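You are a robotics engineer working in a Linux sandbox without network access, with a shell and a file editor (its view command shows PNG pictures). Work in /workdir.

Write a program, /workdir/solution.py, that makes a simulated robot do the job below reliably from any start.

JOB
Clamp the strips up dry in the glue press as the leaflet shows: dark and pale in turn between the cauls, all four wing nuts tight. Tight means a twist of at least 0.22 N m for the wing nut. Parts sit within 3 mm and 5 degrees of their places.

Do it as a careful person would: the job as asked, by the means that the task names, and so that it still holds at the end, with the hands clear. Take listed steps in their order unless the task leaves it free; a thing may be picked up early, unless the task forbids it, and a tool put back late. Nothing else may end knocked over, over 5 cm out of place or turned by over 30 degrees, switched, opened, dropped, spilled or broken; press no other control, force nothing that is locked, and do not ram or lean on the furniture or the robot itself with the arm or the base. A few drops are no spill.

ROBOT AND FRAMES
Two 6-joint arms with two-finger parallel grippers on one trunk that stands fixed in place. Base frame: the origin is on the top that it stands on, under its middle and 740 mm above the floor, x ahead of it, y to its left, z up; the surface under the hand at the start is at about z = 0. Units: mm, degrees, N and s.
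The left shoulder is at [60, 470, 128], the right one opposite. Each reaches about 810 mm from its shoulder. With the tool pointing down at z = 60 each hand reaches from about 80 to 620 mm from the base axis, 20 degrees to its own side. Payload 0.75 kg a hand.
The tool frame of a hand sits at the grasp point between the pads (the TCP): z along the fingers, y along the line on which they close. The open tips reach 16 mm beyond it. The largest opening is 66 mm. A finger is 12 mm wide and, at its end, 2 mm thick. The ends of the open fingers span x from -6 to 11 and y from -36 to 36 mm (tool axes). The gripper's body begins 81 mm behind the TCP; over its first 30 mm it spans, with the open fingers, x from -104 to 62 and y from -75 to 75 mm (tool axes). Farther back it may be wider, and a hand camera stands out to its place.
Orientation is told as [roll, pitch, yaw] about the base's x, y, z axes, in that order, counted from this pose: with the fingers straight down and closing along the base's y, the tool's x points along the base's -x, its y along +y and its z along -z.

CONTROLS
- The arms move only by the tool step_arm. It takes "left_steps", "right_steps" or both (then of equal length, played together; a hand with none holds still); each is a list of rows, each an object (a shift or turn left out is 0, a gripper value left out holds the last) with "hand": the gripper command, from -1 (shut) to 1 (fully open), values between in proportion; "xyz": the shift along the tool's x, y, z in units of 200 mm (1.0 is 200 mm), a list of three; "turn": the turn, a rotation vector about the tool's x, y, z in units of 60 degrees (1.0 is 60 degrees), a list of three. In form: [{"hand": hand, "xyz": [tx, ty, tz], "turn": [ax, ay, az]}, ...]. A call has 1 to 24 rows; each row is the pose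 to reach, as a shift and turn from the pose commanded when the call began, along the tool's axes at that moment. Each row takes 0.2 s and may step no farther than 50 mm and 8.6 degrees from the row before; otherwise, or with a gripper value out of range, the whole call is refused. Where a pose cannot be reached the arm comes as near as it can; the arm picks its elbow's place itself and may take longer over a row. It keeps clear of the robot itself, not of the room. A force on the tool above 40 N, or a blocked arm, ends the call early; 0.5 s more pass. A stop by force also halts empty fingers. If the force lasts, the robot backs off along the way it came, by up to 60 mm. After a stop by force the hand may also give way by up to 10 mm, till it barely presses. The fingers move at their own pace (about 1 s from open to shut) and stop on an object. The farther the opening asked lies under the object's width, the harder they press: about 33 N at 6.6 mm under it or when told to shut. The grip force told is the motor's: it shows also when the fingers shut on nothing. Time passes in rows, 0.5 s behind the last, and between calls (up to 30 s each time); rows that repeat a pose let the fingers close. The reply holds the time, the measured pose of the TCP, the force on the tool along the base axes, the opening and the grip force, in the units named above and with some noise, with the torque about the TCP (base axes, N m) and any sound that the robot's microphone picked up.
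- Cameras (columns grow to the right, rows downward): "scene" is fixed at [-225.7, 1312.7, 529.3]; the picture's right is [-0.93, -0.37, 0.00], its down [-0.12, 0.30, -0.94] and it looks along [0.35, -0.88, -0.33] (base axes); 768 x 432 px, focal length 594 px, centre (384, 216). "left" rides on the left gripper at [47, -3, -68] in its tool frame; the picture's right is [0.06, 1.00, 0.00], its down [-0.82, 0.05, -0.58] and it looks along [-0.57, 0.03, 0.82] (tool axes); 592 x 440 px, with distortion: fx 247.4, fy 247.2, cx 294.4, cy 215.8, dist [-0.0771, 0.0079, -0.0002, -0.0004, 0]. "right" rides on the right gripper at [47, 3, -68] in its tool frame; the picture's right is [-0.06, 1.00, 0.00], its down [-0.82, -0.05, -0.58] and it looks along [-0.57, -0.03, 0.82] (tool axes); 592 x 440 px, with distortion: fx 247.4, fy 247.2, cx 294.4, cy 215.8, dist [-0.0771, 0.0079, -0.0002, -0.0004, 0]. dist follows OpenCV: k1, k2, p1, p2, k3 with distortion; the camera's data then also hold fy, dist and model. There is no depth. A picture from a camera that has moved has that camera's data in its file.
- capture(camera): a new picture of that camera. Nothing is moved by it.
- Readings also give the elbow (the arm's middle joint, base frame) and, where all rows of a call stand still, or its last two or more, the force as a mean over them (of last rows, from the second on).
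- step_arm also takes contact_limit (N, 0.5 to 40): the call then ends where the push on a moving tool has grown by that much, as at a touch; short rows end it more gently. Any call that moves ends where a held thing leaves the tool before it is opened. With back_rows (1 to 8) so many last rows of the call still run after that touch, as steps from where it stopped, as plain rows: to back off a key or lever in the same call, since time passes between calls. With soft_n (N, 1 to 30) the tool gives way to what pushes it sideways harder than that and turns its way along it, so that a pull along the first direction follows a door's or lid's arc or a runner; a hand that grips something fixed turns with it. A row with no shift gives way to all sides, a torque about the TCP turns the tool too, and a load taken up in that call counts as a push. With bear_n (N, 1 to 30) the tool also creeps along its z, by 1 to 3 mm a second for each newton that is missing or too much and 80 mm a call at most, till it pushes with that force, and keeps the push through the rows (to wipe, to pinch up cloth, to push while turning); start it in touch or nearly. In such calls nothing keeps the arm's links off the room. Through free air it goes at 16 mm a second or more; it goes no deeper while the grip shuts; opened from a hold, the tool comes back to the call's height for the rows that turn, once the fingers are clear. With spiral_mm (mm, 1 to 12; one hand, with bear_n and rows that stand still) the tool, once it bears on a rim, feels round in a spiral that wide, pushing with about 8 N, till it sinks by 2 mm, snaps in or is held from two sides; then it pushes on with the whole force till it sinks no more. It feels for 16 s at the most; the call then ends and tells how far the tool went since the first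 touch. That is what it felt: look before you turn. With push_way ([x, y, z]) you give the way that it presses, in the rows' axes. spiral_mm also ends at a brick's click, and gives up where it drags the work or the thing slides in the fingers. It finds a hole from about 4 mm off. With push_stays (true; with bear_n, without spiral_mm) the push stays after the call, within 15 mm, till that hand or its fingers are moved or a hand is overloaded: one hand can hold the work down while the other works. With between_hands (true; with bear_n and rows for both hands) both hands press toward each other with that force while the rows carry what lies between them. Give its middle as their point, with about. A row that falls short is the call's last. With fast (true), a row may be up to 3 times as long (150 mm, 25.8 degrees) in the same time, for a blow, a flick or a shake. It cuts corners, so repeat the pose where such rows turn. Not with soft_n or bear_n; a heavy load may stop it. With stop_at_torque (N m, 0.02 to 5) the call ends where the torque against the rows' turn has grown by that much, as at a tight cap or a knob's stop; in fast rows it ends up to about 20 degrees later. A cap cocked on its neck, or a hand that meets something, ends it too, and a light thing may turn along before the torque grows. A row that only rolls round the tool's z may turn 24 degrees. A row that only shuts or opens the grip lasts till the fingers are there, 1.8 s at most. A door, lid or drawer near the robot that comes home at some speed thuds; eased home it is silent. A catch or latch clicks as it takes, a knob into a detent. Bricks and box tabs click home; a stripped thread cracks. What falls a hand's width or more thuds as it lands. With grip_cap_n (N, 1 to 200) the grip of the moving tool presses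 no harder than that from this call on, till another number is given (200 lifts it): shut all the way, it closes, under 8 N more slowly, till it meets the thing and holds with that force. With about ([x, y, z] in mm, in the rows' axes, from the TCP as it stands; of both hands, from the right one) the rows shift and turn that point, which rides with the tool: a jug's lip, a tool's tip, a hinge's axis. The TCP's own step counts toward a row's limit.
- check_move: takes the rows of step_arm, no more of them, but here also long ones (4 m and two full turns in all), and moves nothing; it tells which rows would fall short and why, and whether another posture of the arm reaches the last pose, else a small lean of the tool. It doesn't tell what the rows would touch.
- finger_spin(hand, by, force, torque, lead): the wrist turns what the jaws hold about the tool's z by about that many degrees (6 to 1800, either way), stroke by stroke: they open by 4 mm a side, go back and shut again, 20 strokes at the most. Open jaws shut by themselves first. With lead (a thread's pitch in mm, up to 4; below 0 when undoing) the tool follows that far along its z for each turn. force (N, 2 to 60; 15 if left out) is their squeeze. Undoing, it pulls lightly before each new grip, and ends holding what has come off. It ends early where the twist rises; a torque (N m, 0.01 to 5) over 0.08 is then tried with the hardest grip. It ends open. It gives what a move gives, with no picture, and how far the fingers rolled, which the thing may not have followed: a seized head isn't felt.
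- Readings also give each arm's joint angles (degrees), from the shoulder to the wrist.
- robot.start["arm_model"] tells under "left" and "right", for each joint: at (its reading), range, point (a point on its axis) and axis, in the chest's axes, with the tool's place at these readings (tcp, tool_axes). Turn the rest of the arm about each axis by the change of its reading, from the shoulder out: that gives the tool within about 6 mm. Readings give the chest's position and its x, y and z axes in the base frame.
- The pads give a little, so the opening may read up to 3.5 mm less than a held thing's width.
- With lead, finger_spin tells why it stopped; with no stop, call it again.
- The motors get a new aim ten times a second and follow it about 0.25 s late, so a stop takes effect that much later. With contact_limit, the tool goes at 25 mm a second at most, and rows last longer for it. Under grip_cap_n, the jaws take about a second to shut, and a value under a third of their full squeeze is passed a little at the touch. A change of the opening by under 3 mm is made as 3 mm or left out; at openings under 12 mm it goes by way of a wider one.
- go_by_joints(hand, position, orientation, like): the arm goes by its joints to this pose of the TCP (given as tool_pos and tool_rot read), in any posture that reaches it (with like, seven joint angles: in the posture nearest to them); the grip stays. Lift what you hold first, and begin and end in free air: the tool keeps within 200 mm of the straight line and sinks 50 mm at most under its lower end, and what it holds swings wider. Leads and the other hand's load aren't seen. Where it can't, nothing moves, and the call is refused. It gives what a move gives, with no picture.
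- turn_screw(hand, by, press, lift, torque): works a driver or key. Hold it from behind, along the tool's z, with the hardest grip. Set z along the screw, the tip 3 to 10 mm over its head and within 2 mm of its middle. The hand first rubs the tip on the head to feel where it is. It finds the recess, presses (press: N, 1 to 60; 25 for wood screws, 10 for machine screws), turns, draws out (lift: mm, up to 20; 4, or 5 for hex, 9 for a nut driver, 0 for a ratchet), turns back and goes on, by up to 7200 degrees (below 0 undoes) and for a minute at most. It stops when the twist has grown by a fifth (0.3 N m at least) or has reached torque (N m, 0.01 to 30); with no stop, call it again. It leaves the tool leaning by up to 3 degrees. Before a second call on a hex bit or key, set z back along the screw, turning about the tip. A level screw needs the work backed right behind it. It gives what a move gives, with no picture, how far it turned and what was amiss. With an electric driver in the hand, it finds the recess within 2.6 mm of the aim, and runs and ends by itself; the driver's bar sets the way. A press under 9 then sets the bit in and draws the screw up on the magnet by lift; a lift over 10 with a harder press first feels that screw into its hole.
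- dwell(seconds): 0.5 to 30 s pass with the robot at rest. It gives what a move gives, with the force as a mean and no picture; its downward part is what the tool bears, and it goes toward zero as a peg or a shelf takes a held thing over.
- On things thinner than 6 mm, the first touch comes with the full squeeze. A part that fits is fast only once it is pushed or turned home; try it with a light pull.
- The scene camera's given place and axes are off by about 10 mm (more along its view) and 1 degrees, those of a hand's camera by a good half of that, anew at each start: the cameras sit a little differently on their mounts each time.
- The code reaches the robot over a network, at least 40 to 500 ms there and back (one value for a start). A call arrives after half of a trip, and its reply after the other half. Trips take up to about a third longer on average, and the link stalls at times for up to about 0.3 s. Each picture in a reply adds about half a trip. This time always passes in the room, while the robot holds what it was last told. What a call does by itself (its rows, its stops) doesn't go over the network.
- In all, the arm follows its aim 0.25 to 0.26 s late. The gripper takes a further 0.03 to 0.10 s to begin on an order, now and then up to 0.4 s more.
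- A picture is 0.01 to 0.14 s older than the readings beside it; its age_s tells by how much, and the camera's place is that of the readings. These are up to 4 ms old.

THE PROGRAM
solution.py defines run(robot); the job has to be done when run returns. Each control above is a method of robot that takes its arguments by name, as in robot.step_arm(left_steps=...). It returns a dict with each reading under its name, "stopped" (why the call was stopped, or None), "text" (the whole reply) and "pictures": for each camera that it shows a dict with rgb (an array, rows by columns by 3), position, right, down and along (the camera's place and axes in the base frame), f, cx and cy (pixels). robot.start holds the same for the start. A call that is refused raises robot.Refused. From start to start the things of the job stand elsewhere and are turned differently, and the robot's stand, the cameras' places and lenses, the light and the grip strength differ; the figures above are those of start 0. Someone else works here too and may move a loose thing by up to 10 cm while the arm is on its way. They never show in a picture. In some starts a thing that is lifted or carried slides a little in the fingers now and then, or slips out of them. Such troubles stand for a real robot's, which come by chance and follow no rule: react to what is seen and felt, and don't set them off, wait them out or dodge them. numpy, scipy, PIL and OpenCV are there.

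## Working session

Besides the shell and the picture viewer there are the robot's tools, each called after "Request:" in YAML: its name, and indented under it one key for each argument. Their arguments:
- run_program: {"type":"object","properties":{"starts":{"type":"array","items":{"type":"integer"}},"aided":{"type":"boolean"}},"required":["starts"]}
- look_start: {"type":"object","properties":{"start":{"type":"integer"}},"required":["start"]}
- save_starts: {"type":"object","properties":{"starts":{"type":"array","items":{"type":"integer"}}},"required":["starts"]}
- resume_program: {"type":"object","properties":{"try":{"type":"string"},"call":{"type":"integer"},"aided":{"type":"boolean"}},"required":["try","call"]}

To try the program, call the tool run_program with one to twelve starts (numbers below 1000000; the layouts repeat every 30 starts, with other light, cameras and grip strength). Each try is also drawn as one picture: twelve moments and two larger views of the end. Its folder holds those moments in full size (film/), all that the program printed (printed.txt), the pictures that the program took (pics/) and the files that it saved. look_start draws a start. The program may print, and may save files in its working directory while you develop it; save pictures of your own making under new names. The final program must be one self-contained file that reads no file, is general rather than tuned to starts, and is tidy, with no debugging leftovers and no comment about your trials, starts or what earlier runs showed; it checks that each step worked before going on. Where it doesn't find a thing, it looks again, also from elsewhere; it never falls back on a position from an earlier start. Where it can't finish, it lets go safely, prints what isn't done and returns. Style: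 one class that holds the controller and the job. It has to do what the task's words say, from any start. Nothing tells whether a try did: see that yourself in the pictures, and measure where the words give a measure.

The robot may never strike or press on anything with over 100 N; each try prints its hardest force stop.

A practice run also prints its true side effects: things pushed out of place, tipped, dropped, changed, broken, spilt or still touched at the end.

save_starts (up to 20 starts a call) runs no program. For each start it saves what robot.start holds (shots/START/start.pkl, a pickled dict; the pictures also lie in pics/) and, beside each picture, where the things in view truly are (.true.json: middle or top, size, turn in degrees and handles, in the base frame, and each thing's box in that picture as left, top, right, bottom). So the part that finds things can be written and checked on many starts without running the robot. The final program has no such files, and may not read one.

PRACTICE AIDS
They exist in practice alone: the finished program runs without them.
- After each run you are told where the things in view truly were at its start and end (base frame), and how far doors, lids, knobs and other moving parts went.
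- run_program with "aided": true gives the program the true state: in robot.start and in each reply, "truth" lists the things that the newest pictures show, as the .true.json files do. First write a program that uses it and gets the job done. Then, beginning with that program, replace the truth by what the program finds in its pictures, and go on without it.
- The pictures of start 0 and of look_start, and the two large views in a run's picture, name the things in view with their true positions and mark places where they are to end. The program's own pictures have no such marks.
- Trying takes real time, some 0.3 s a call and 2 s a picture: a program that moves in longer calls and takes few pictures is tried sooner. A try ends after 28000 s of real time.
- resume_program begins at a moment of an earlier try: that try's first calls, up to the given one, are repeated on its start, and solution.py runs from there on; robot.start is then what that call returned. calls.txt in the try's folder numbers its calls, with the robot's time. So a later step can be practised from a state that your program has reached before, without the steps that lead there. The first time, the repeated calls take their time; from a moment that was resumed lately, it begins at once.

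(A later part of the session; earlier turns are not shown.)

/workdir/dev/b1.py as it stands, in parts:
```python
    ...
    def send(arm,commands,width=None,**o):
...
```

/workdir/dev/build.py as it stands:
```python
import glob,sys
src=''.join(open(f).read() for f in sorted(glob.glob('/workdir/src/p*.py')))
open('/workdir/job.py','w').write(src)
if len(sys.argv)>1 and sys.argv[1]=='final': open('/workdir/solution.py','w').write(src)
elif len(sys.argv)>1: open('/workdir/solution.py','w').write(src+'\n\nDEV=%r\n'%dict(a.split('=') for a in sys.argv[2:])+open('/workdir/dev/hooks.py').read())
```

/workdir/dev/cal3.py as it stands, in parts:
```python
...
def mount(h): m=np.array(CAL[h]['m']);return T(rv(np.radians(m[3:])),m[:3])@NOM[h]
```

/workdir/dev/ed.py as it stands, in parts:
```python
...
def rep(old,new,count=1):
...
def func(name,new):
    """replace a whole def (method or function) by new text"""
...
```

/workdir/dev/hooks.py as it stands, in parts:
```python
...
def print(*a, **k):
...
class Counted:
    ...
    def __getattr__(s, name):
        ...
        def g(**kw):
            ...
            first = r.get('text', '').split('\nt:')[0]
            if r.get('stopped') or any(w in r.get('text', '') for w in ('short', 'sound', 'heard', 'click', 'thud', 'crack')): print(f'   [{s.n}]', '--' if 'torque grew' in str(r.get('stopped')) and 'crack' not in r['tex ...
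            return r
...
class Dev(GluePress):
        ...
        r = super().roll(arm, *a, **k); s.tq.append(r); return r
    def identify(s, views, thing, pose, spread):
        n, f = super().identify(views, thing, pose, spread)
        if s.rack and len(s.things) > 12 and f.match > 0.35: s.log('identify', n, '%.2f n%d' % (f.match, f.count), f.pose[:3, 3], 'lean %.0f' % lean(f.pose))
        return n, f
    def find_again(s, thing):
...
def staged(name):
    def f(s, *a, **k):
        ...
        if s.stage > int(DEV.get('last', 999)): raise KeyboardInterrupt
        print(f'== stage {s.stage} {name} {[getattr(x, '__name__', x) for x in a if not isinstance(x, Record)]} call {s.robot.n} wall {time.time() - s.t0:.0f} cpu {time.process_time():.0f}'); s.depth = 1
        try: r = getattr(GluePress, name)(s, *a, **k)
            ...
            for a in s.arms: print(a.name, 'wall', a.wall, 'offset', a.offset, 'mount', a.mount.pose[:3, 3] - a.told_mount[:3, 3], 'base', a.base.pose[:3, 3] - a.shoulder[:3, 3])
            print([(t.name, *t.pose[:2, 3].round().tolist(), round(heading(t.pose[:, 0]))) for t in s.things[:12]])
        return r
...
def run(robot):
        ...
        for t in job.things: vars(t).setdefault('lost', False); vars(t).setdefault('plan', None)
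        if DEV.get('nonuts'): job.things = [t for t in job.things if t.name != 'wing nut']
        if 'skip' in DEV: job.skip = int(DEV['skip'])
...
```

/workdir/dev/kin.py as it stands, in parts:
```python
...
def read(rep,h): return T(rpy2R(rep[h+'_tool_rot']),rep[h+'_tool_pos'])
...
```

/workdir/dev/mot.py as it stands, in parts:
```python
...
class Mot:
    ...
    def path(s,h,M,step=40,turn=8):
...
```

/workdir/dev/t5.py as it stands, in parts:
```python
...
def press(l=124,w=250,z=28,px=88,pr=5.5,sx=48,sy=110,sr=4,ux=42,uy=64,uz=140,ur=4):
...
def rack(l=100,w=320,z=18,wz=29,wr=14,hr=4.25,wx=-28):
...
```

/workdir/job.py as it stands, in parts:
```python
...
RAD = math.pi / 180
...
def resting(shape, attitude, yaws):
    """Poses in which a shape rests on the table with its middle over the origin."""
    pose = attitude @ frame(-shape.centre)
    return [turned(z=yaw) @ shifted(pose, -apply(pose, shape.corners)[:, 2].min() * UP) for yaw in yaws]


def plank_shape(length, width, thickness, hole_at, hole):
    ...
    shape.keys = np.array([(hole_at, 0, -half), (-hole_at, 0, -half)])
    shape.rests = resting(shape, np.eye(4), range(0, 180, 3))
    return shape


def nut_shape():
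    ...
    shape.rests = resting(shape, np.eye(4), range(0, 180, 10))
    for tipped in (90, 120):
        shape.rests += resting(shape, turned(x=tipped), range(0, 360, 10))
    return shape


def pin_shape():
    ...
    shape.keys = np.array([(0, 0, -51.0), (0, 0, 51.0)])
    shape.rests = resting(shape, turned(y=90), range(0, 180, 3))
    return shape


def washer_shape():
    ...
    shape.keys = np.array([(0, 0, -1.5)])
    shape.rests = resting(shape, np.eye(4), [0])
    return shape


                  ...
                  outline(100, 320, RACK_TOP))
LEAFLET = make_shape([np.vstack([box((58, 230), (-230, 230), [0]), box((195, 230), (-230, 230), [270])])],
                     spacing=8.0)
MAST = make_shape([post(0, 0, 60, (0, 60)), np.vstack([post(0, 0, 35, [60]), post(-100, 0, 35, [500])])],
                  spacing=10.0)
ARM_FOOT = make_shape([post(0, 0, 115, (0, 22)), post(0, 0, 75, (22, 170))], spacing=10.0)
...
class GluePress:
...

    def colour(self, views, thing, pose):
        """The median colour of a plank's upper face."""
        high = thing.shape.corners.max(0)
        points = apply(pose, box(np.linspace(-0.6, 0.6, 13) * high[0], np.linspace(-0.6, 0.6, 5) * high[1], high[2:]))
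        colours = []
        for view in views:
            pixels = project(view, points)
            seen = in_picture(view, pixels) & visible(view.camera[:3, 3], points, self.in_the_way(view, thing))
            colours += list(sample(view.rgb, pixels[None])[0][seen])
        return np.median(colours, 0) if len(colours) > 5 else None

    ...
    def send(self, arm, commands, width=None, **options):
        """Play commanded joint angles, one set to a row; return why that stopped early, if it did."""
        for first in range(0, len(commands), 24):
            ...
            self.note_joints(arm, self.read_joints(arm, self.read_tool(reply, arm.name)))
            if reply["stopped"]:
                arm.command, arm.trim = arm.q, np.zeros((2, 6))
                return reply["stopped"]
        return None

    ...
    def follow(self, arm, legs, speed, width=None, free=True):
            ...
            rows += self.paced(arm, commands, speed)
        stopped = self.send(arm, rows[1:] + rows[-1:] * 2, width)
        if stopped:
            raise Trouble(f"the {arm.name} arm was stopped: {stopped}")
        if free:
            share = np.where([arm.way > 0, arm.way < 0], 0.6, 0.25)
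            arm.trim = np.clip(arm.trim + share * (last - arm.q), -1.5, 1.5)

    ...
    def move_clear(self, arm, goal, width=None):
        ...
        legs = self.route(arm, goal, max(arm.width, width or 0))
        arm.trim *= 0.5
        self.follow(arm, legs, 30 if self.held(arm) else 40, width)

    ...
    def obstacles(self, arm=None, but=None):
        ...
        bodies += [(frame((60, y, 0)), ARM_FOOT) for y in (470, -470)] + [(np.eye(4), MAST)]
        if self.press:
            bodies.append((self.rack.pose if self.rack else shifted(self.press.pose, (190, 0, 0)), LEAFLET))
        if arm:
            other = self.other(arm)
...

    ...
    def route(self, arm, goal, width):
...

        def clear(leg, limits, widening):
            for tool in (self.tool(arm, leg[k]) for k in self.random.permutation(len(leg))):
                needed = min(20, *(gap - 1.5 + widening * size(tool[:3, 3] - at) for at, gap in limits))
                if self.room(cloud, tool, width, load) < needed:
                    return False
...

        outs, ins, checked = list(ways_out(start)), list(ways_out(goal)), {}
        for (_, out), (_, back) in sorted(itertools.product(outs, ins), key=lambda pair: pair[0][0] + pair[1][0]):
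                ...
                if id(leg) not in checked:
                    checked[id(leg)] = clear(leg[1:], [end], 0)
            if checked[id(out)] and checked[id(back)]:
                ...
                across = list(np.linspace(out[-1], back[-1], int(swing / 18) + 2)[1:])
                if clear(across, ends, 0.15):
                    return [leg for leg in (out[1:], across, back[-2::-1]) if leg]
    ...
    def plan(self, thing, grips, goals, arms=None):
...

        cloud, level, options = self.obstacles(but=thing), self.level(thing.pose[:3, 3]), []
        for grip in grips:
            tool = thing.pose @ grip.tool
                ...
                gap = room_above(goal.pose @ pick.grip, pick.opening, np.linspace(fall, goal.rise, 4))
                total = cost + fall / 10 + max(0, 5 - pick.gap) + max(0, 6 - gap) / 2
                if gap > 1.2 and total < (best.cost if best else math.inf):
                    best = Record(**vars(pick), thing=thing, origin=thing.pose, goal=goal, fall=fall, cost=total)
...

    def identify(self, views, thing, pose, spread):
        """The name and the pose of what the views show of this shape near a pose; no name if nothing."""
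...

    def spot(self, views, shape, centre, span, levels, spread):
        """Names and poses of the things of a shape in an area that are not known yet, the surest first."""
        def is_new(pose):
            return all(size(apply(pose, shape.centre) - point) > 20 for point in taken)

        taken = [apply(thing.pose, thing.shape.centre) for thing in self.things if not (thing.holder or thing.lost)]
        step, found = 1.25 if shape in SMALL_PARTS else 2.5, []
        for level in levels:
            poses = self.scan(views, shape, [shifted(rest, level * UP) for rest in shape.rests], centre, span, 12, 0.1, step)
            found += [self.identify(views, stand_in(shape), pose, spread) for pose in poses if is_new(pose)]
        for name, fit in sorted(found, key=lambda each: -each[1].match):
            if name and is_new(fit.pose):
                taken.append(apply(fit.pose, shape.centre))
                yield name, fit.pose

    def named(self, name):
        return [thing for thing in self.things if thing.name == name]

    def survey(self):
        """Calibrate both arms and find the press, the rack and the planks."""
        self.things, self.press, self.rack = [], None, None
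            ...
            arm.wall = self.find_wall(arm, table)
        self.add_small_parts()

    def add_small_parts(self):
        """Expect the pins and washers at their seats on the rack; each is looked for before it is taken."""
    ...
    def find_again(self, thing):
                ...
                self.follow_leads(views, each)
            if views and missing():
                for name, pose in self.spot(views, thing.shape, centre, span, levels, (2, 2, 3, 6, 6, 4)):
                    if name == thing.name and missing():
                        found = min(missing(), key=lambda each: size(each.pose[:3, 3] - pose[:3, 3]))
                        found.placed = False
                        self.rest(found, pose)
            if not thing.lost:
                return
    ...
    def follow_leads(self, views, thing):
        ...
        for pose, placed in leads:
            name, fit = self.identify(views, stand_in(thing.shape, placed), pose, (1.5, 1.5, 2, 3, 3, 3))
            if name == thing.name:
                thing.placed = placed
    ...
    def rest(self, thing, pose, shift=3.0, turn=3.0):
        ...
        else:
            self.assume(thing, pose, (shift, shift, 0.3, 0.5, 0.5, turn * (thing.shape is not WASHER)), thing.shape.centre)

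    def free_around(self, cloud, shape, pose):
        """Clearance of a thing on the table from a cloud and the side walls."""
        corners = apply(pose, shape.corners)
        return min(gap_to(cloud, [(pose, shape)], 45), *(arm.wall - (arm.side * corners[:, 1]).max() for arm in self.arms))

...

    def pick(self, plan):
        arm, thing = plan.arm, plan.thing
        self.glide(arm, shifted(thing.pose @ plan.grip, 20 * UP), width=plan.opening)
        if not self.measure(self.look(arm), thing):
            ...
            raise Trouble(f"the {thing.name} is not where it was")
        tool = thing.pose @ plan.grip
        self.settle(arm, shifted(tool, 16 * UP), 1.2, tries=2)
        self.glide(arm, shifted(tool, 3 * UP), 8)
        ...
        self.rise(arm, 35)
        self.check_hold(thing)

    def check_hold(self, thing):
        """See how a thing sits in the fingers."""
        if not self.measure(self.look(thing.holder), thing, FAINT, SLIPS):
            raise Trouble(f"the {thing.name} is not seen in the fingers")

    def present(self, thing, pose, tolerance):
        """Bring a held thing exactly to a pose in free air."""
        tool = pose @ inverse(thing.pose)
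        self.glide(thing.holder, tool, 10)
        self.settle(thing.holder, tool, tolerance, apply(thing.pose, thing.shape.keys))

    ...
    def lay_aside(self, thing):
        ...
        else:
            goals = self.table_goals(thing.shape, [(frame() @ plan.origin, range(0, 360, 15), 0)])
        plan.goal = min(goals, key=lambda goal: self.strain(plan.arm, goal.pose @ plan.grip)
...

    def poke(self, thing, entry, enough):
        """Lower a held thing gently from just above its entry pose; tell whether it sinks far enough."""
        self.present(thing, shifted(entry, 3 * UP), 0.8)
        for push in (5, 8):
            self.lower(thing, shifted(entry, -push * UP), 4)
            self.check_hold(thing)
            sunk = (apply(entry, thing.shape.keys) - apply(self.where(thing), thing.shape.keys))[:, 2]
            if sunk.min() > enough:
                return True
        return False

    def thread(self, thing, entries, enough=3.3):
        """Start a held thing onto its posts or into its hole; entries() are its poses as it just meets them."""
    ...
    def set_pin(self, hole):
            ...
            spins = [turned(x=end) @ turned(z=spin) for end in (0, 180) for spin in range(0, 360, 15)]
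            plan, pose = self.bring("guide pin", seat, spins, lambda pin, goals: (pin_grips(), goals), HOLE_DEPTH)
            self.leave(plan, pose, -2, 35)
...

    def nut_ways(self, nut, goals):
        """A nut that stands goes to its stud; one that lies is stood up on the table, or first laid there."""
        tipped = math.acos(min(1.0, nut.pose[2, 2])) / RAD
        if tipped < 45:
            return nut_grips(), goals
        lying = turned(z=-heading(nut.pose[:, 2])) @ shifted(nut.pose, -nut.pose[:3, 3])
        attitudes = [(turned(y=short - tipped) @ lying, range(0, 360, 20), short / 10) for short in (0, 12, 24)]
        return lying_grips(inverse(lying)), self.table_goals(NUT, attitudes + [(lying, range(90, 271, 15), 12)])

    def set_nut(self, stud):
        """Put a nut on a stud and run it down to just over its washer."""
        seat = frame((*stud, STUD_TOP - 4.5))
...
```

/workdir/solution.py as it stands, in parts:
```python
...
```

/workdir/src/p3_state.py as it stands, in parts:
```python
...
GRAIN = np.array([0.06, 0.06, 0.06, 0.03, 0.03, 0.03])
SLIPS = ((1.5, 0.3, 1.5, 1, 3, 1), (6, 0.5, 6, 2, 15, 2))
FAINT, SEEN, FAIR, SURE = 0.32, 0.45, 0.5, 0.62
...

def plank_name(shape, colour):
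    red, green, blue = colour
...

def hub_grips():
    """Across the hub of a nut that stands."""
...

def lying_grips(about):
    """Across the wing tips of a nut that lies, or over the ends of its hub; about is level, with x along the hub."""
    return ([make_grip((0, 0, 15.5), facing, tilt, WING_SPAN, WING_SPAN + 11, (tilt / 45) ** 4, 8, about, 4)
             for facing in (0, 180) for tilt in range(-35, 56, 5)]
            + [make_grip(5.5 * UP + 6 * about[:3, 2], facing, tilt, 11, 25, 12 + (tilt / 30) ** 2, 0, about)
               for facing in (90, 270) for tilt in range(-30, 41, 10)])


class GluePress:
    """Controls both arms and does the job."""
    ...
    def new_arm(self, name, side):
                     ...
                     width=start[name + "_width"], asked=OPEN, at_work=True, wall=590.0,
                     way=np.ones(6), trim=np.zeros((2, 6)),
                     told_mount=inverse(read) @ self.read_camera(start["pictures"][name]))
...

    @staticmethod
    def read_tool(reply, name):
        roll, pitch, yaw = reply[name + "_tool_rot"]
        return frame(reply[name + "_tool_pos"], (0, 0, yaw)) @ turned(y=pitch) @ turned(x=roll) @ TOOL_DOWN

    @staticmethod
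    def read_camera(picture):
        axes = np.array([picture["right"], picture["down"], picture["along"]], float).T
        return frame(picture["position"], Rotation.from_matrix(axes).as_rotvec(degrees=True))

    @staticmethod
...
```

View /workdir/v/m.png

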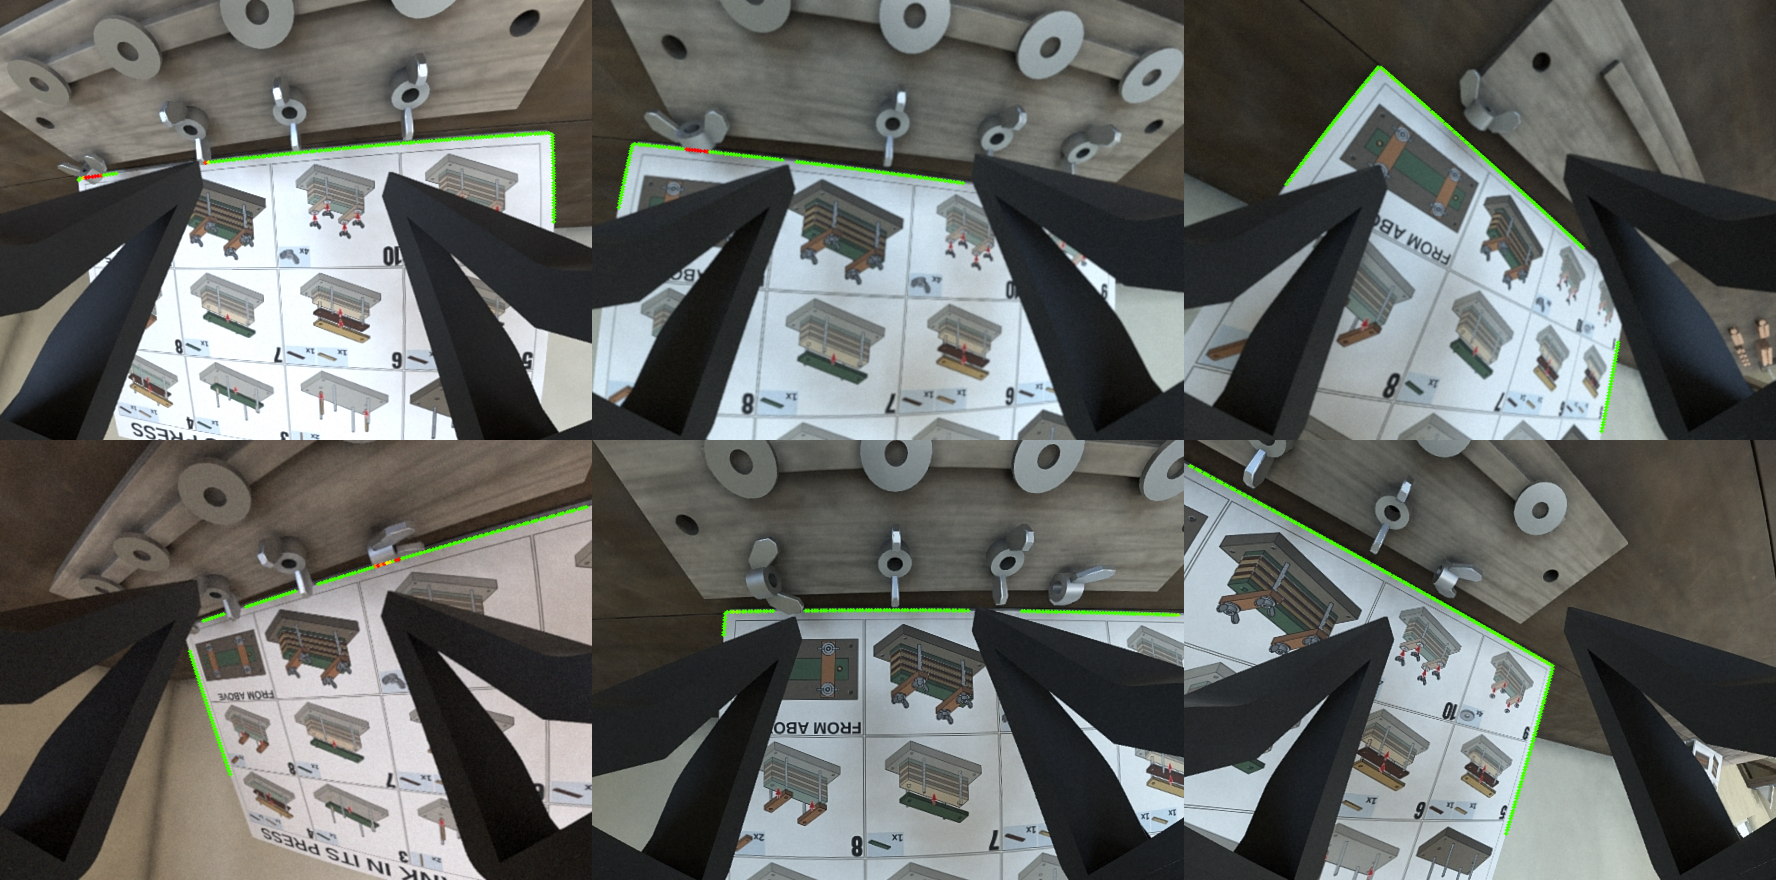

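View /workdir/v/m1.png

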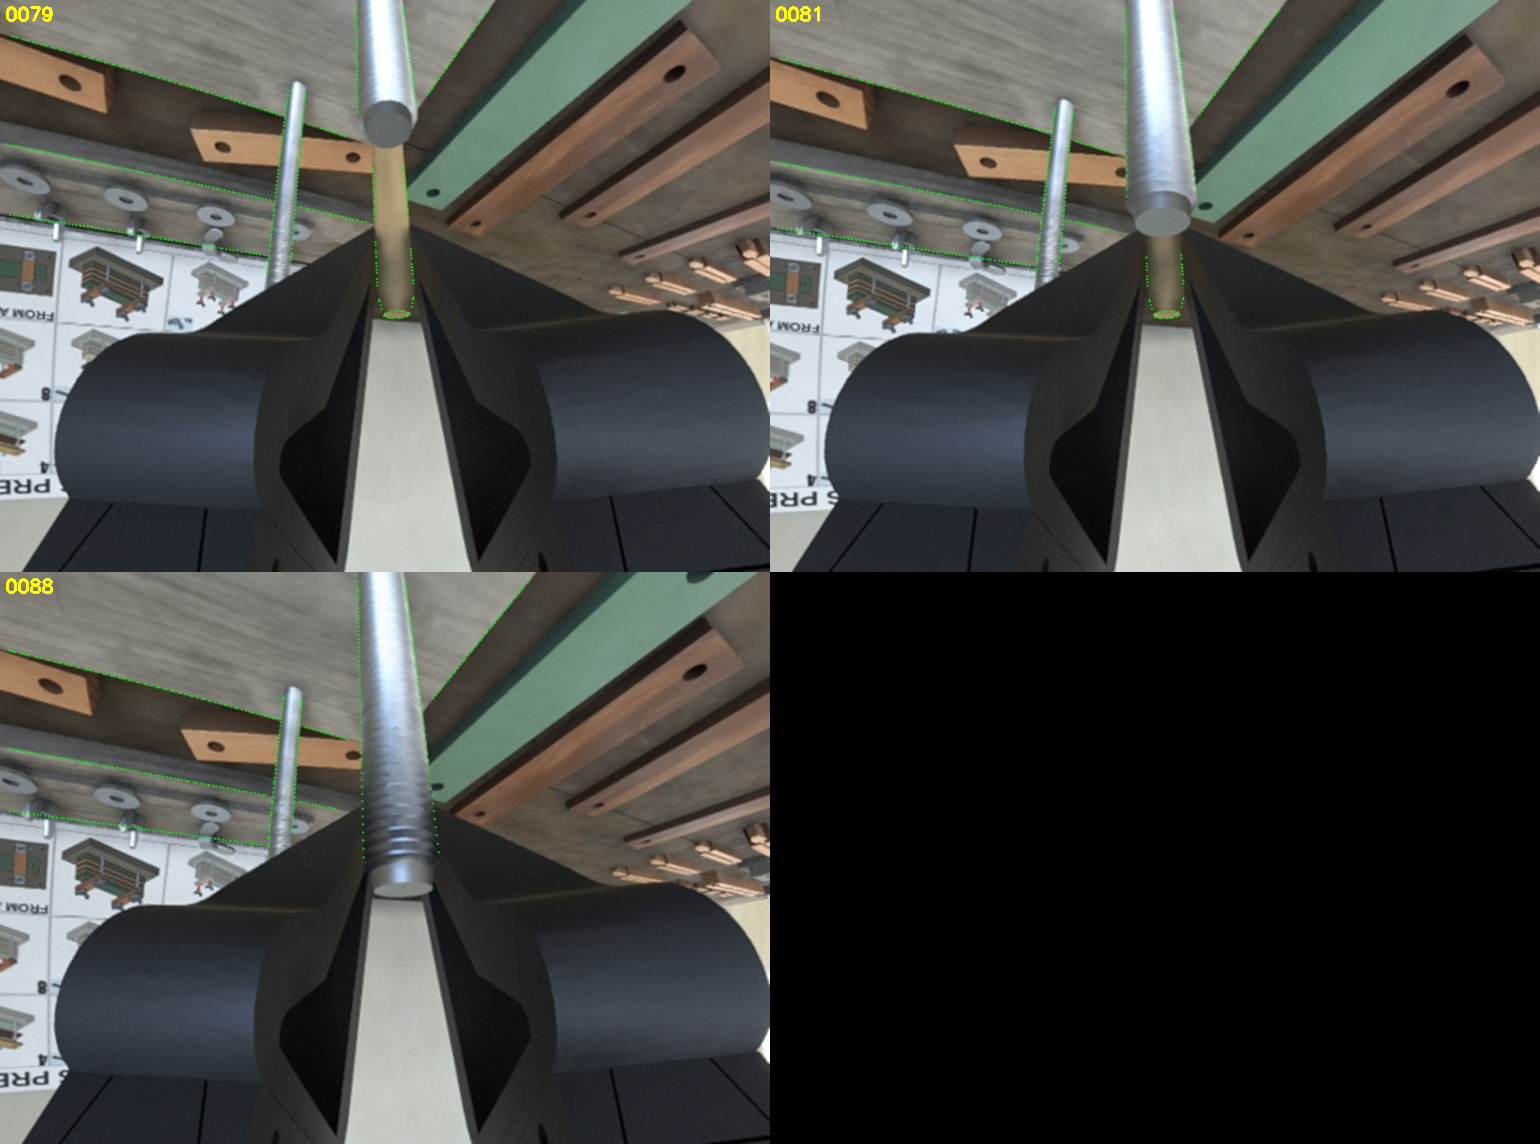

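```bash
cd /workdir/dev; python3 - <<'E'
import numpy as np
np.set_printoptions(precision=2,suppress=True,linewidth=200)
for run in ['028_start2','028_start6','023_start2','023_start3']:
    try: M=np.loadtxt(f'/workdir/runs/{run}/moves.txt')
    except: continue
    m=M[M[:,3]==1];q0,tg,q,cmd,way=[m[:,4+6*k:10+6*k] for k in range(5)];e=np.linalg.norm(m[:,-3:],axis=1);d=np.abs(q-tg).max(1)
    print(run,len(m),np.percentile(e,[50,90,97,99,100]),np.percentile(d,[50,90,97,99,100]))
    for i in np.argsort(-e)[:3]: print('   ',m[i,:3],m[i,-3:],(q-tg)[i])
E
grep -h "poke" ../runs/028_start2/log.txt ../runs/028_start6/log.txt ../runs/023_start*/log.txt | awk '{print $3}' | sort | uniq -c;  grep -h "poke False" ../runs/028_start2/log.txt ../runs/028_start6/log.txt
```

```text
028_start2 366 [1.32 2.71 4.03 5.41 8.94] [0.32 0.63 0.85 1.11 1.46]
    [179.   1.  15.] [ 1.38 -1.87  8.63] [-0.01 -0.09 -1.27 -0.17  0.43 -0.11]
    [17.  1. 40.] [ 0.97 -0.26 -8.13] [-0.06  0.55  0.57 -0.09 -0.32  0.49]
    [178.   1.  10.] [-1.36  3.09 -6.1 ] [-0.07 -0.03  0.97  0.24  0.15 -0.29]
028_start6 371 [1.55 3.26 4.15 4.65 6.82] [0.38 0.8  1.07 1.33 3.29]
    [392.  -1.  12.] [2.51 2.63 5.77] [-0.02 -0.04 -0.82 -0.   -0.09  0.32]
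    [523.   1.  15.] [-1.81  0.44 -4.79] [-0.01  0.1   0.71  0.36 -0.28 -0.35]
    [422.   1.  15.] [-0.78  1.09 -4.6 ] [-0.09  0.11  0.64  0.27 -0.41 -0.18]
023_start2 221 [1.58 2.93 5.15 5.81 9.19] [0.35 0.65 0.9  1.01 1.49]
    [17.  1. 40.] [ 1.12  0.05 -9.13] [-0.13  0.51  0.8   0.05 -0.42  0.41]
    [147.   1.  15.] [-0.27  1.06 -5.94] [-0.04  0.33  0.36  0.09  0.01 -0.14]
    [141.   1.  15.] [-0.11 -1.06  5.72] [ 0.04 -0.06 -0.87 -0.03  0.47 -0.08]
023_start3 74 [ 1.84  4.07  4.86  6.47 10.5 ] [0.32 0.55 0.8  0.98 1.06]
    [117.   1.   8.] [ -1.68   2.74 -10.  ] [-0.09  0.95  0.42  0.33  0.26 -0.04]
    [75.  1. 12.] [-1.33  0.65 -4.75] [-0.03  0.32  0.29  0.17  0.12 -0.25]
    [112.   1.  15.] [ 3.37 -1.31  3.25] [-0.21  0.02 -0.61 -0.24  0.05  0.08]
     37 True
```

```bash
cd /workdir/dev; cat > m4.py <<'E'
from ld import *
D=[]
for run in ['028_start2','028_start6','023_start2','023_start3']:
    M=np.loadtxt(f'/workdir/runs/{run}/moves.txt')
    for side in (1,-1):
        m=M[M[:,1]==side];q0,tg,q,cmd,way=[m[:,4+6*k:10+6*k] for k in range(5)]
        S,F=map(np.array,zip(*[joint_lag(side,x) for x in tg]))
        J=[joint_twists(side,joint_frames(side,x),apply(joint_frames(side,x)[-1],(0,0,30)))[:3] for x in q]
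        D.append((m,cmd-q-(way*F-S),way,J,np.abs(q-q0)))
def ev(a,b,fade,slow,hor=True):
    E=[];T=[]
    for m,y,way,J,mv in D:
        trim=np.zeros((2,6));base=np.zeros((2,6))
        for i in range(len(m)):
            if m[i,2]>=30: trim=base+fade*(trim-base)
            if m[i,3]!=1: continue
            r=y[i]-np.where(way[i]>0,*trim)
            e=J[i]@r;(T if m[i,2]>=30 else E).append((size(e[:2]),abs(e[2])))
            sh=np.where([way[i]>0,way[i]<0],a,b);trim=np.clip(trim+sh*r,-1.5,1.5);base+=slow*(trim-base)
    return np.r_[np.sqrt(np.mean(np.square(E),0)),np.median(E,0),np.sqrt(np.mean(np.square(T),0))]
for p in [(0,0,1,0),(.6,.25,.5,0),(.6,.25,.5,.1),(.6,.25,.5,.2),(.4,.2,.5,.1),(.3,.15,.7,.1),(.4,.3,.5,.1),(.4,.1,.5,.1),(.25,.1,1,0),(.4,.2,.2,.1),(.15,.07,1,0),(.5,.3,.3,.05)]: print(p,ev(*p))
E
python3 m4.py
```

```text
(0, 0, 1, 0) [1.72 3.24 1.39 1.85 1.75 2.  ]
(0.6, 0.25, 0.5, 0) [1.13 1.71 0.86 0.83 1.59 1.63]
(0.6, 0.25, 0.5, 0.1) [1.14 1.62 0.87 0.81 1.54 1.67]
(0.6, 0.25, 0.5, 0.2) [1.16 1.64 0.88 0.82 1.59 1.72]
(0.4, 0.2, 0.5, 0.1) [1.11 1.59 0.83 0.83 1.52 1.68]
(0.3, 0.15, 0.7, 0.1) [1.15 1.64 0.86 0.83 1.52 1.67]
(0.4, 0.3, 0.5, 0.1) [1.11 1.6  0.82 0.82 1.53 1.65]
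(0.4, 0.1, 0.5, 0.1) [1.14 1.63 0.84 0.83 1.52 1.71]
(0.25, 0.1, 1, 0) [1.23 1.7  0.92 0.84 1.56 1.69]
(0.4, 0.2, 0.2, 0.1) [1.09 1.58 0.8  0.82 1.51 1.71]
(0.15, 0.07, 1, 0) [1.27 1.75 0.93 0.89 1.51 1.66]
(0.5, 0.3, 0.3, 0.05) [1.07 1.57 0.8  0.82 1.5  1.65]
```

```bash
cd /workdir/runs; grep -h "poke\|== stage" 028_start2/log.txt 028_start6/log.txt | sed 's/persist//; s/call.*//' | tr '\n' ' ' | sed 's/== stage/\n/g' | grep poke | sed 's/  */ /g' | cut -c1-170
```

```text
 2 ['set_pin', (0, 88)] [91] poke True off [ 0.41 -0.07 -4.78] lean 0.1 
 3 ['set_pin', (0, -88)] [124] poke True off [-0.2 -0. -4.63] lean 0.2 
 4 ['stack', 'green caul', 28.0] [156] poke True off [-0.08 0.33 -7.2 ] lean 0.2 
 5 ['stack', 'dark strip', 40.0] [197] poke True off [ 0.75 -0.52 -8.22] lean 0.3 
 6 ['stack', 'pale strip', 50.0] [223] poke True off [-0.12 0.25 -3.87] lean 0.3 
 7 ['stack', 'dark strip', 60.0] [248] poke True off [ 0.37 0.24 -9.34] lean 0.4 
 8 ['stack', 'pale strip', 70.0] [277] poke True off [ 0.04 -0.79 -4.28] lean 0.3 
 9 ['stack', 'dark strip', 80.0] [302] poke True off [-0.15 -0.27 -6.33] lean 0.1 
 10 ['stack', 'pale strip', 90.0] [328] poke True off [-0.71 0.4 -4.56] lean 0.2 
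 11 ['stack', 'green caul', 100.0] [352] poke True off [ 0.01 -0.13 -4.04] lean 0.0 
 12 ['lay_batten', 64] [389] poke True off [-0.28 -0.18 -6.21] lean 0.4 
 13 ['lay_batten', -64] [413] poke True off [ 0.21 0.49 -4.59] lean 0.1 
 15 ['set_washer', (-42, 64)] [455] poke True off [-0.42 0.61 -4.33] lean 0.3 
 16 ['set_washer', (42, 64)] [478] poke True off [ 0.77 -0.07 -5.22] lean 0.2 
 17 ['set_washer', (-42, -64)] [503] poke True off [-0.76 0.48 -5.25] lean 0.7 
 18 ['set_washer', (42, -64)] [523] poke True off [-0.27 0.53 -4.46] lean 0.1 
 19 ['set_nut', (-42, 64)] [546] poke True off [ 0.11 0.68 -4.5 ] lean 0.5 
 20 ['set_nut', (42, 64)] [627] poke True off [-0.55 -0.1 -3.94] lean 0.6 
 2 ['set_pin', (0, 88)] [89] poke True off [-0.09 -0.36 -3.71] lean 0.2 
 3 ['set_pin', (0, -88)] [117] poke True off [-0.54 -0.87 -5.61] lean 0.2 
 4 ['stack', 'green caul', 28.0] [146] poke True off [ 0.9 -0.24 -4.92] lean 0.1 
 5 ['stack', 'dark strip', 40.0] [176] poke True off [-1.23 0.79 -5.38] lean 0.3 
 6 ['stack', 'pale strip', 50.0] [205] poke True off [-0.1 -1.63 -7.49] lean 0.5 
 7 ['stack', 'dark strip', 60.0] [235] poke True off [ 0.61 -0.98 -5.05] lean 0.1 
 8 ['stack', 'pale strip', 70.0] [264] poke True off [ 0.64 0.34 -8.29] lean 0.3 
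 9 ['stack', 'dark strip', 80.0] [292] poke True off [-0.92 -0.22 -6.34] lean 0.0 
 10 ['stack', 'pale strip', 90.0] [319] poke True off [-0.34 0.33 -6.37] lean 0.2 
 11 ['stack', 'green caul', 100.0] [347] poke True off [-0.44 0.74 -6.72] lean 0.2 
 12 ['lay_batten', 64] [374] poke True off [-0.3 0.31 -4.58] lean 0.2 
 13 ['lay_batten', -64] [402] poke True off [-0.54 0.15 -7.14] lean 0.5 
 15 ['set_washer', (-42, 64)] [437] poke True off [ 0.4 0.71 -4.24] lean 0.1 
 16 ['set_washer', (42, 64)] [463] poke True off [ 0.16 -0.09 -3.81] lean 0.4 
 17 ['set_washer', (-42, -64)] [487] poke True off [-0.06 -0.05 -3.93] lean 0.2 
 18 ['set_washer', (42, -64)] [515] poke True off [ 0.78 0.1 -8.59] lean 0.2 
 19 ['set_nut', (-42, 64)] [548] poke True off [ 0.1 -0.57 -4.32] lean 0.6 
 20 ['set_nut', (42, 64)] [630] poke True off [ 0.45 0.97 -4.36] lean 0.4 
 21 ['set_nut', (-42, -64)] [714] poke True off [ 0.25 -0.74 -4.17] lean 0.4 
```

```bash
cd /workdir/dev; cp -r ../src ../src_028; cat > /tmp/e.py <<'E'
import sys; sys.path.insert(0,'/workdir/dev')
from ed import *
# ---- motion
rep('''            if reply["stopped"]:
                arm.command, arm.trim = arm.q, np.zeros((2, 6))
                return reply["stopped"]
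        return None''','''            if reply["stopped"] or "out of reach" in reply["text"]:
                # The robot has set its command anew; the next move in free air shows where to.
                arm.command, arm.trim, arm.adrift = arm.q, np.zeros((2, 6)), True
                return True
        return False''')
rep('return why that stopped early, if it did."""','tell whether that was cut short."""')
rep('''        stopped = self.send(arm, rows[1:] + rows[-1:] * 2, width)
        if stopped:
            raise Trouble(f"the {arm.name} arm was stopped: {stopped}")
        if free:
            share = np.where([arm.way > 0, arm.way < 0], 0.6, 0.25)''','''        if self.send(arm, rows[1:] + rows[-1:] * 2, width):
            raise Trouble(f"the {arm.name} arm was stopped")
        if free and arm.adrift:
            arm.command, arm.adrift = arm.command + arm.q - last, False
        elif free:
            share = np.where([arm.way > 0, arm.way < 0], 0.5, 0.3)''')
rep('arm.trim *= 0.5','arm.trim *= 0.4')
rep('way=np.ones(6), trim=np.zeros((2, 6)),','way=np.ones(6), trim=np.zeros((2, 6)), adrift=False,')
# ---- route
rep('''        def clear(leg, limits, widening):
            for tool in (self.tool(arm, leg[k]) for k in self.random.permutation(len(leg))):
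                needed = min(20, *(gap - 1.5 + widening * size(tool[:3, 3] - at) for at, gap in limits))
                if self.room(cloud, tool, width, load) < needed:''','''        def clear(leg, limits, widening=0.0, least=-math.inf):
            for tool in (self.tool(arm, leg[k]) for k in self.random.permutation(len(leg))):
                needed = min(20, *(gap - 1.5 + widening * size(tool[:3, 3] - at) for at, gap in limits))
                if self.room(cloud, tool, width, load) < max(needed, least):''')
rep('clear(leg[1:], [end], 0)','clear(leg[1:], [end])')
rep('if clear(across, ends, 0.15):','if clear(across, ends, 0.15, 0.5):')
rep('''        outs, ins, checked = list''','''        if ends[1][1] < 0:
            raise NoWay("the hand has no room")
        outs, ins, checked = list''')
# ---- shapes
rep('''    pose = attitude @ frame(-shape.centre)
''','''    pose = shifted(attitude, -apply(attitude, shape.centre))
''')
rep('''    for tipped in (90, 120):
        shape.rests += resting(shape, turned(x=tipped), range(0, 360, 10))
''','''    for tipped, rolled in ((90, 0), (90, 19), (90, -19), (120, 0)):
        shape.rests += resting(shape, turned(x=tipped) @ turned(z=rolled), range(0, 360, 12))
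    shape.face = np.vstack([post(0, 0, 6.5, [5.5]), box((-19, -15, 15, 19), [0], (12, 16))])
''')
rep('''    shape.rests = resting(shape, np.eye(4), range(0, 180, 3))
''','''    shape.rests = resting(shape, np.eye(4), range(0, 180, 3))
    shape.face = box(np.linspace(-0.3, 0.3, 13) * length, np.linspace(-0.3, 0.3, 5) * width, [half])
''')
rep('''    shape.rests = resting(shape, turned(y=90), range(0, 180, 3))
''','''    shape.rests = resting(shape, turned(y=90), range(0, 180, 3))
    shape.face = box([0], [0], range(-30, 45, 4))
''')
rep('''    shape.rests = resting(shape, np.eye(4), [0])
''','''    shape.rests = resting(shape, np.eye(4), [0])
    shape.face = post(0, 0, 9, [1.5])
''')
rep('''LEAFLET = make_shape([np.vstack([box((58, 230), (-230, 230), [0]), box((195, 230), (-230, 230), [270])])],
                     spacing=8.0)''','''LEAFLET = make_shape(
    [np.vstack([box((0, 155), (-210, 210), (0, 6)), box((150, 155), (-210, 210), [266])])],
    [line((0, -210, 6), (0, 210, 6), (-1, 0, 0))]
    + [line((0, s * 210, 6), (75, s * 210, 136), (0, s, 0), 2) for s in (1, -1)], spacing=8.0)''')
rep('''        if self.press:
            bodies.append((self.rack.pose if self.rack else shifted(self.press.pose, (190, 0, 0)), LEAFLET))
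''','''        if self.press and not self.named("leaflet"):
            bodies += [(shifted(self.press.pose, (260, y, 0)), LEAFLET) for y in (60, -60)]
''')
rep('''        self.add_small_parts()

''','''        self.find_leaflet(table)
        self.add_small_parts()

    def find_leaflet(self, views):
        """The leaflet leans behind the rack; unless it is seen, the hands keep well away from there."""
        fit = max((self.confirm(views, stand_in(LEAFLET), self.rack.pose @ frame((80, y, 0)), (10, 30, 1, 0.1, 1, 2.5))
                   for y in (-60, 0, 60)), key=lambda fit: fit.match)
        if fit.match > SURE:
            self.new_thing("leaflet", LEAFLET, fit.pose, GRAIN)

''')
func('colour','''
    def colour(self, views, thing, pose):
        """The median colour of a thing's face."""
        points, colours = apply(pose, thing.shape.face), []
        for view in views:
            pixels = project(view, points)
            seen = in_picture(view, pixels) & visible(view.camera[:3, 3], points, self.in_the_way(view, thing))
            colours += list(sample(view.rgb, pixels[None])[0][seen])
        return np.median(colours, 0) if len(colours) > 5 else None
''')
func('plank_name','''
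def part_name(shape, colour):
    """What a thing of this shape and colour is; None if it is no part of the job."""
    red, green, blue = colour
    if shape in (WASHER, NUT):
        return SMALL_PARTS[shape] if red - blue < 0.3 * red else None
    if shape in (PIN, BATTEN):
        return SMALL_PARTS.get(shape, "cross batten") if red > blue + 15 else None
    if green > red:
        return "green caul"
    return "dark strip" if red - green > 1.1 * (green - blue) else "pale strip"
''')
func('identify','''
    def identify(self, views, thing, pose, spread, least):
        """The name of what the views show of this shape near a pose (None if nothing), and its fit."""
        fit = self.confirm(views, thing, pose, spread)
        colour = self.colour(fit.views, thing, fit.pose) if fit.match > least and fit.count > 35 else None
        return None if colour is None else part_name(thing.shape, colour), fit

    def make_sure(self, fit, shape):
        """Identify a small part strictly, from closer by if it was only seen from afar."""
        point, views = apply(fit.pose, shape.centre), fit.views
        if fit.match < FAIR + 0.05 or min(size(view.camera[:3, 3] - point) for view in views) > 190:
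            views = self.pictures(self.nearest_arm(point), [(point, 160, swing, 20) for swing in (-40, 50)]) or views
        return self.identify(views, stand_in(shape), fit.pose, LOOSE, FAIR)
''')
func('spot','''
    def spot(self, views, shape, centre, span, levels, spread):
        """Names and poses of the things of a shape in an area that are not known yet, the surest first."""
        def is_new(pose):
            return all(size(apply(pose, shape.centre) - point) > 20 for point in taken)

        taken = [apply(thing.pose, thing.shape.centre) for thing in self.things if not (thing.holder or thing.lost)]
        small, found = shape in SMALL_PARTS, []
        for level in levels:
            rests = [shifted(rest, level * UP) for rest in shape.rests]
            found += [self.identify(views, stand_in(shape), pose, spread, SEEN if small else SURE)
                      for pose in self.scan(views, shape, rests, centre, span, 12, 0.1, 1.25 if small else 2.5)
                      if is_new(pose)]
        for name, fit in sorted(found, key=lambda each: -each[1].match):
            if name and is_new(fit.pose):
                name, fit = self.make_sure(fit, shape) if small else (name, fit)
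                taken.append(apply(fit.pose, shape.centre))
                if name:
                    yield name, fit.pose
''')
rep('''            if views and missing():
                for name, pose in self.spot(views, thing.shape, centre, span, levels, (2, 2, 3, 6, 6, 4)):
                    if name == thing.name and missing():
                        found = min(missing(), key=lambda each: size(each.pose[:3, 3] - pose[:3, 3]))
                        found.placed = False
                        self.rest(found, pose)
''','''            for name, pose in self.spot(views, thing.shape, centre, span, levels, LOOSE) if views and missing() else ():
                if name == thing.name:
                    found = min(missing(), key=lambda each: size(each.pose[:3, 3] - pose[:3, 3]))
                    found.placed = False
                    self.rest(found, pose)
                if not missing():
                    break
''')
rep('''            name, fit = self.identify(views, stand_in(thing.shape, placed), pose, (1.5, 1.5, 2, 3, 3, 3))
''','''            least = FAIR if thing.shape in SMALL_PARTS else SEEN if placed else SURE
            name, fit = self.identify(views, stand_in(thing.shape, placed), pose, (1.5, 1.5, 2, 3, 3, 3), least)
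''')
rep('SLIPS = (','LOOSE = (2, 2, 3, 7, 7, 4)\nSLIPS = (')
# ---- planning
rep('''        cloud, level, options = self.obstacles(but=thing), self.level(thing.pose[:3, 3]), []
''','''        def hidden(arm, grip, goal):
            pose = shifted(goal.pose, goal.rise / 2 * UP)
            eye = (pose @ grip @ arm.mount.pose)[:3, 3]
            return 1 - visible(eye, apply(pose, thing.shape.keys), [(self.press.pose, PRESS)]).mean()

        cloud, level, options = self.obstacles(but=thing), self.level(apply(thing.pose, thing.shape.corners)), []
''')
rep('''                total = cost + fall / 10 + max(0, 5 - pick.gap) + max(0, 6 - gap) / 2
''','''                total = (cost + fall / 10 + max(0, 5 - pick.gap) + max(0, 6 - gap) / 2
                         + 8 * hidden(pick.arm, pick.grip, goal))
''')
func('level','''
    def level(self, points):
        """Height of the highest bare surface under some points."""
        for fixture, half, top in ((self.press, (62, 125), PRESS_TOP), (self.rack, (50, 160), RACK_TOP)):
            if (np.abs(apply(inverse(fixture.pose), points)[..., :2]) < half).all(-1).any():
                return top
        return 0.0
''')
# ---- handling
func('poke','''
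    def poke(self, thing, entry, enough):
        """Lower a held thing gently from just above its entry pose; tell whether it sinks far enough."""
        self.present(thing, shifted(entry, 3 * UP), 0.8)
        for push in np.arange(5, enough + 6, 3.3):
            self.lower(thing, shifted(entry, -push * UP), 4)
            self.check_hold(thing)
            sunk = apply(entry, thing.shape.keys) - apply(self.where(thing), thing.shape.keys)
            if sunk[:, 2].min() > enough:
                return size(sunk[:, :2].mean(0)) < 3
        return False
''')
func('check_hold','''
    def check_hold(self, thing):
        """Feel that a thing is still in the fingers, and see how it sits there unless it is hidden."""
        if thing.holder.width < thing.plan.width - 6:
            raise Trouble(f"the {thing.name} has slipped out of the fingers")
        view = self.look(thing.holder)
        if (len(self.marks(view, thing, self.where(thing), np.zeros(3)).points) > 25
                and not self.measure(view, thing, FAINT, SLIPS)):
            raise Trouble(f"the {thing.name} is not seen in the fingers")
''')
rep('''(pin_grips(), goals), HOLE_DEPTH)''','''(pin_grips(), goals), HOLE_DEPTH,
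                                    enough=7)''')
rep('''            self.assume(thing, pose, (shift, shift, 0.3, 0.5, 0.5, turn * (thing.shape is not WASHER)), thing.shape.centre)
''','''            self.assume(thing, pose, (shift, shift, 0.3, 0.5, 0.5, turn * (thing.shape is not WASHER)), thing.shape.centre)
        if thing.shape is NUT and lean(pose) > 45:
            # A nut on its side rolls on its hub till a wing touches.
            roll = 15 * np.r_[9 * RAD * np.cross(pose[:3, 2], UP), pose[:3, 2]]
            self.cov[thing.slot, thing.slot] += np.outer(roll, roll)
''')
rep('''        tool = thing.pose @ plan.grip
        self.settle(arm, shifted(tool, 16 * UP), 1.2, tries=2)''','''        tool = self.pick_pose(plan)
        self.settle(arm, shifted(tool, 16 * UP), 1.2, tries=2)''')
rep('''    def pick(self, plan):
        arm, thing = plan.arm, plan.thing
        self.glide(arm, shifted(thing.pose @ plan.grip, 20 * UP), width=plan.opening)''','''    @staticmethod
    def pick_pose(plan):
        """The planned tool pose, shifted and turned about the vertical as its thing has been since."""
        planned, now = plan.origin @ plan.grip, plan.thing.pose @ plan.grip
        twist = np.r_[apply(now, PINCH) - apply(planned, PINCH), 0, 0, turn_between(planned, now)[2]]
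        return twisted(planned, twist, apply(planned, PINCH))

    def pick(self, plan):
        arm, thing = plan.arm, plan.thing
        self.glide(arm, shifted(self.pick_pose(plan), 20 * UP), width=plan.opening)''')
rep('[(frame() @ plan.origin, range(0, 360, 15), 0)]','[(plan.origin, range(0, 360, 15), 0)]')
func('nut_ways','''
    def nut_ways(self, nut, goals):
        """A nut that stands goes to its stud; one that lies is stood up on the table, or first laid level there."""
        tipped = math.acos(min(1.0, nut.pose[2, 2])) / RAD
        if tipped < 45:
            return nut_grips(), goals
        lying = turned(z=-heading(nut.pose[:, 2])) @ shifted(nut.pose, -nut.pose[:3, 3])
        level = turned(y=90) @ turned(z=math.copysign(90, lying[1, 0]))
        attitudes = [(turned(y=short - tipped) @ lying, range(0, 360, 20), short / 10) for short in (0, 12, 24)]
        return lying_grips(inverse(lying)), self.table_goals(NUT, attitudes + [(level, range(90, 271, 15), 8)])
''')
func('lying_grips','''
def lying_grips(about):
    """Across the wing tips of a nut that lies, or over the ends of its hub; about is level, with x along the hub."""
    rolled = math.asin(abs(about[0, 2])) / RAD
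    return ([make_grip((0, 0, 15.5), facing, tilt, WING_SPAN, WING_SPAN + 11, (tilt / 45) ** 4 + (rolled / 4) ** 2,
                       8, about, 4) for facing in (0, 180) for tilt in range(-35, 56, 5)]
            + [make_grip(5.5 * UP + 6 * about[:3, 2], facing, tilt, 11, 25, 4 + (tilt / 30) ** 2, 0, about)
               for facing in (90, 270) for tilt in range(-40, 51, 10)])
''')
func('hub_grips','')
E
python3 /tmp/e.py && grep -n "def hub_grips" -A3 ../src/*.py; sed -n '/^def nut_grips/,/^def lying_grips/p' ../src/p3_state.py
```

```text
def nut_grips():
    """Across the wing tips of a nut that stands."""
    return [make_grip((0, 0, 14.5), facing, tilt, WING_SPAN, WING_SPAN + 11, ((tilt - 10) / 25) ** 2, depth=5)
            for facing in (90, 270) for tilt in range(-30, 51, 5)]


def lying_grips(about):
```

```bash
cd /workdir/dev; cat > /tmp/e.py <<'E'
import sys; sys.path.insert(0,'/workdir/dev')
from ed import *
func('lying_grips','''
def lying_grips(about):
    """Across the wing tips of a nut that lies, or over the ends of its hub; about is level, with x along the hub."""
    rolled, _, tipped = about[:3, 2] / RAD
    return ([make_grip((0, 0, 15.5), facing, tilt, WING_SPAN, WING_SPAN + 11, (tilt / 45) ** 4 + (rolled / 4) ** 2,
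                       8, about, 4) for facing in (0, 180) for tilt in range(-35, 56, 5)]
            + [make_grip(5.5 * UP + 6 * about[:3, 2], facing, tilt, 11, 25, 4 + (tilt / 30) ** 2 + (tipped / 6) ** 2,
                         0, about) for facing in (90, 270) for tilt in range(-40, 51, 10)])
''')
E
python3 /tmp/e.py
python3 - <<'E'
s=open('/workdir/dev/hooks.py').read()
s=s.replace('''    def identify(s, views, thing, pose, spread):
        n, f = super().identify(views, thing, pose, spread)''','''    def identify(s, views, thing, *a):
        n, f = super().identify(views, thing, *a)''')
s=s.replace("f.pose[:3, 3], 'lean %.0f' % lean(f.pose))\n        return n, f","f.pose[:3, 3], 'lean %.0f roll %.0f' % (lean(f.pose), f.pose[2, 0] / RAD), s.colour(f.views, thing, f.pose))\n        return n, f")
s=s.replace("        if DEV.get('nonuts')","        for a in job.arms: vars(a).setdefault('adrift', False)\n        if DEV.get('nonuts')")
s=s.replace("any(w in r.get('text', '') for w in ('short',","any(w in r.get('text', '') for w in ('short', 'out of reach',")
s=s.replace("            print([(t.name,","            print('leaflet', [(inverse(s.rack.pose) @ t.pose)[:3, 3] for t in s.named('leaflet')] or '!! none')\n            print([(t.name,")
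open('/workdir/dev/hooks.py','w').write(s)
E
cat > x9.py <<'E'
if not s.named('leaflet'):
    views=[v for arm in s.arms for v in s.pictures(arm,[(apply(s.press.pose,(170,arm.side*70,28)),300,30,35)])]
    s.find_leaflet(views); print('>> leaflet',[(inverse(s.rack.pose) @ t.pose)[:3, 3] for t in s.named('leaflet')])
s.work()
E
ls ../runs/028_start6/*.pkl ../runs/028_start2/*.pkl | xargs -n1 basename | tr '\n' ' '; python3 build.py dev resume=/workdir/runs/028_start6/state_21_773.pkl exp=/workdir/dev/x9.py last=22
```

```text
state_01_69.pkl state_02_96.pkl state_03_129.pkl state_04_163.pkl state_05_204.pkl state_06_228.pkl state_07_254.pkl state_08_282.pkl state_09_308.pkl state_10_333.pkl state_11_357.pkl state_12_394.pkl state_13_418.pkl state_14_434.pkl state_15_459.pkl state_16_482.pkl state_17_507.pkl state_18_527.pkl state_19_604.pkl state_20_686.pkl state_20_695.pkl state_20_767.pkl state_20_769.pkl state_20_771.pkl state_20_773.pkl state_01_65.pkl state_02_94.pkl state_03_122.pkl state_04_151.pkl state_05_181.pkl state_06_210.pkl state_07_240.pkl state_08_269.pkl state_09_297.pkl state_10_324.pkl state_11_352.pkl state_12_381.pkl state_13_407.pkl state_14_417.pkl state_15_441.pkl state_16_467.pkl state_17_491.pkl state_18_519.pkl state_19_606.pkl state_20_691.pkl state_21_773.pkl state_21_782.pkl state_21_784.pkl state_21_786.pkl state_21_788.pkl state_21_790.pkl 
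```

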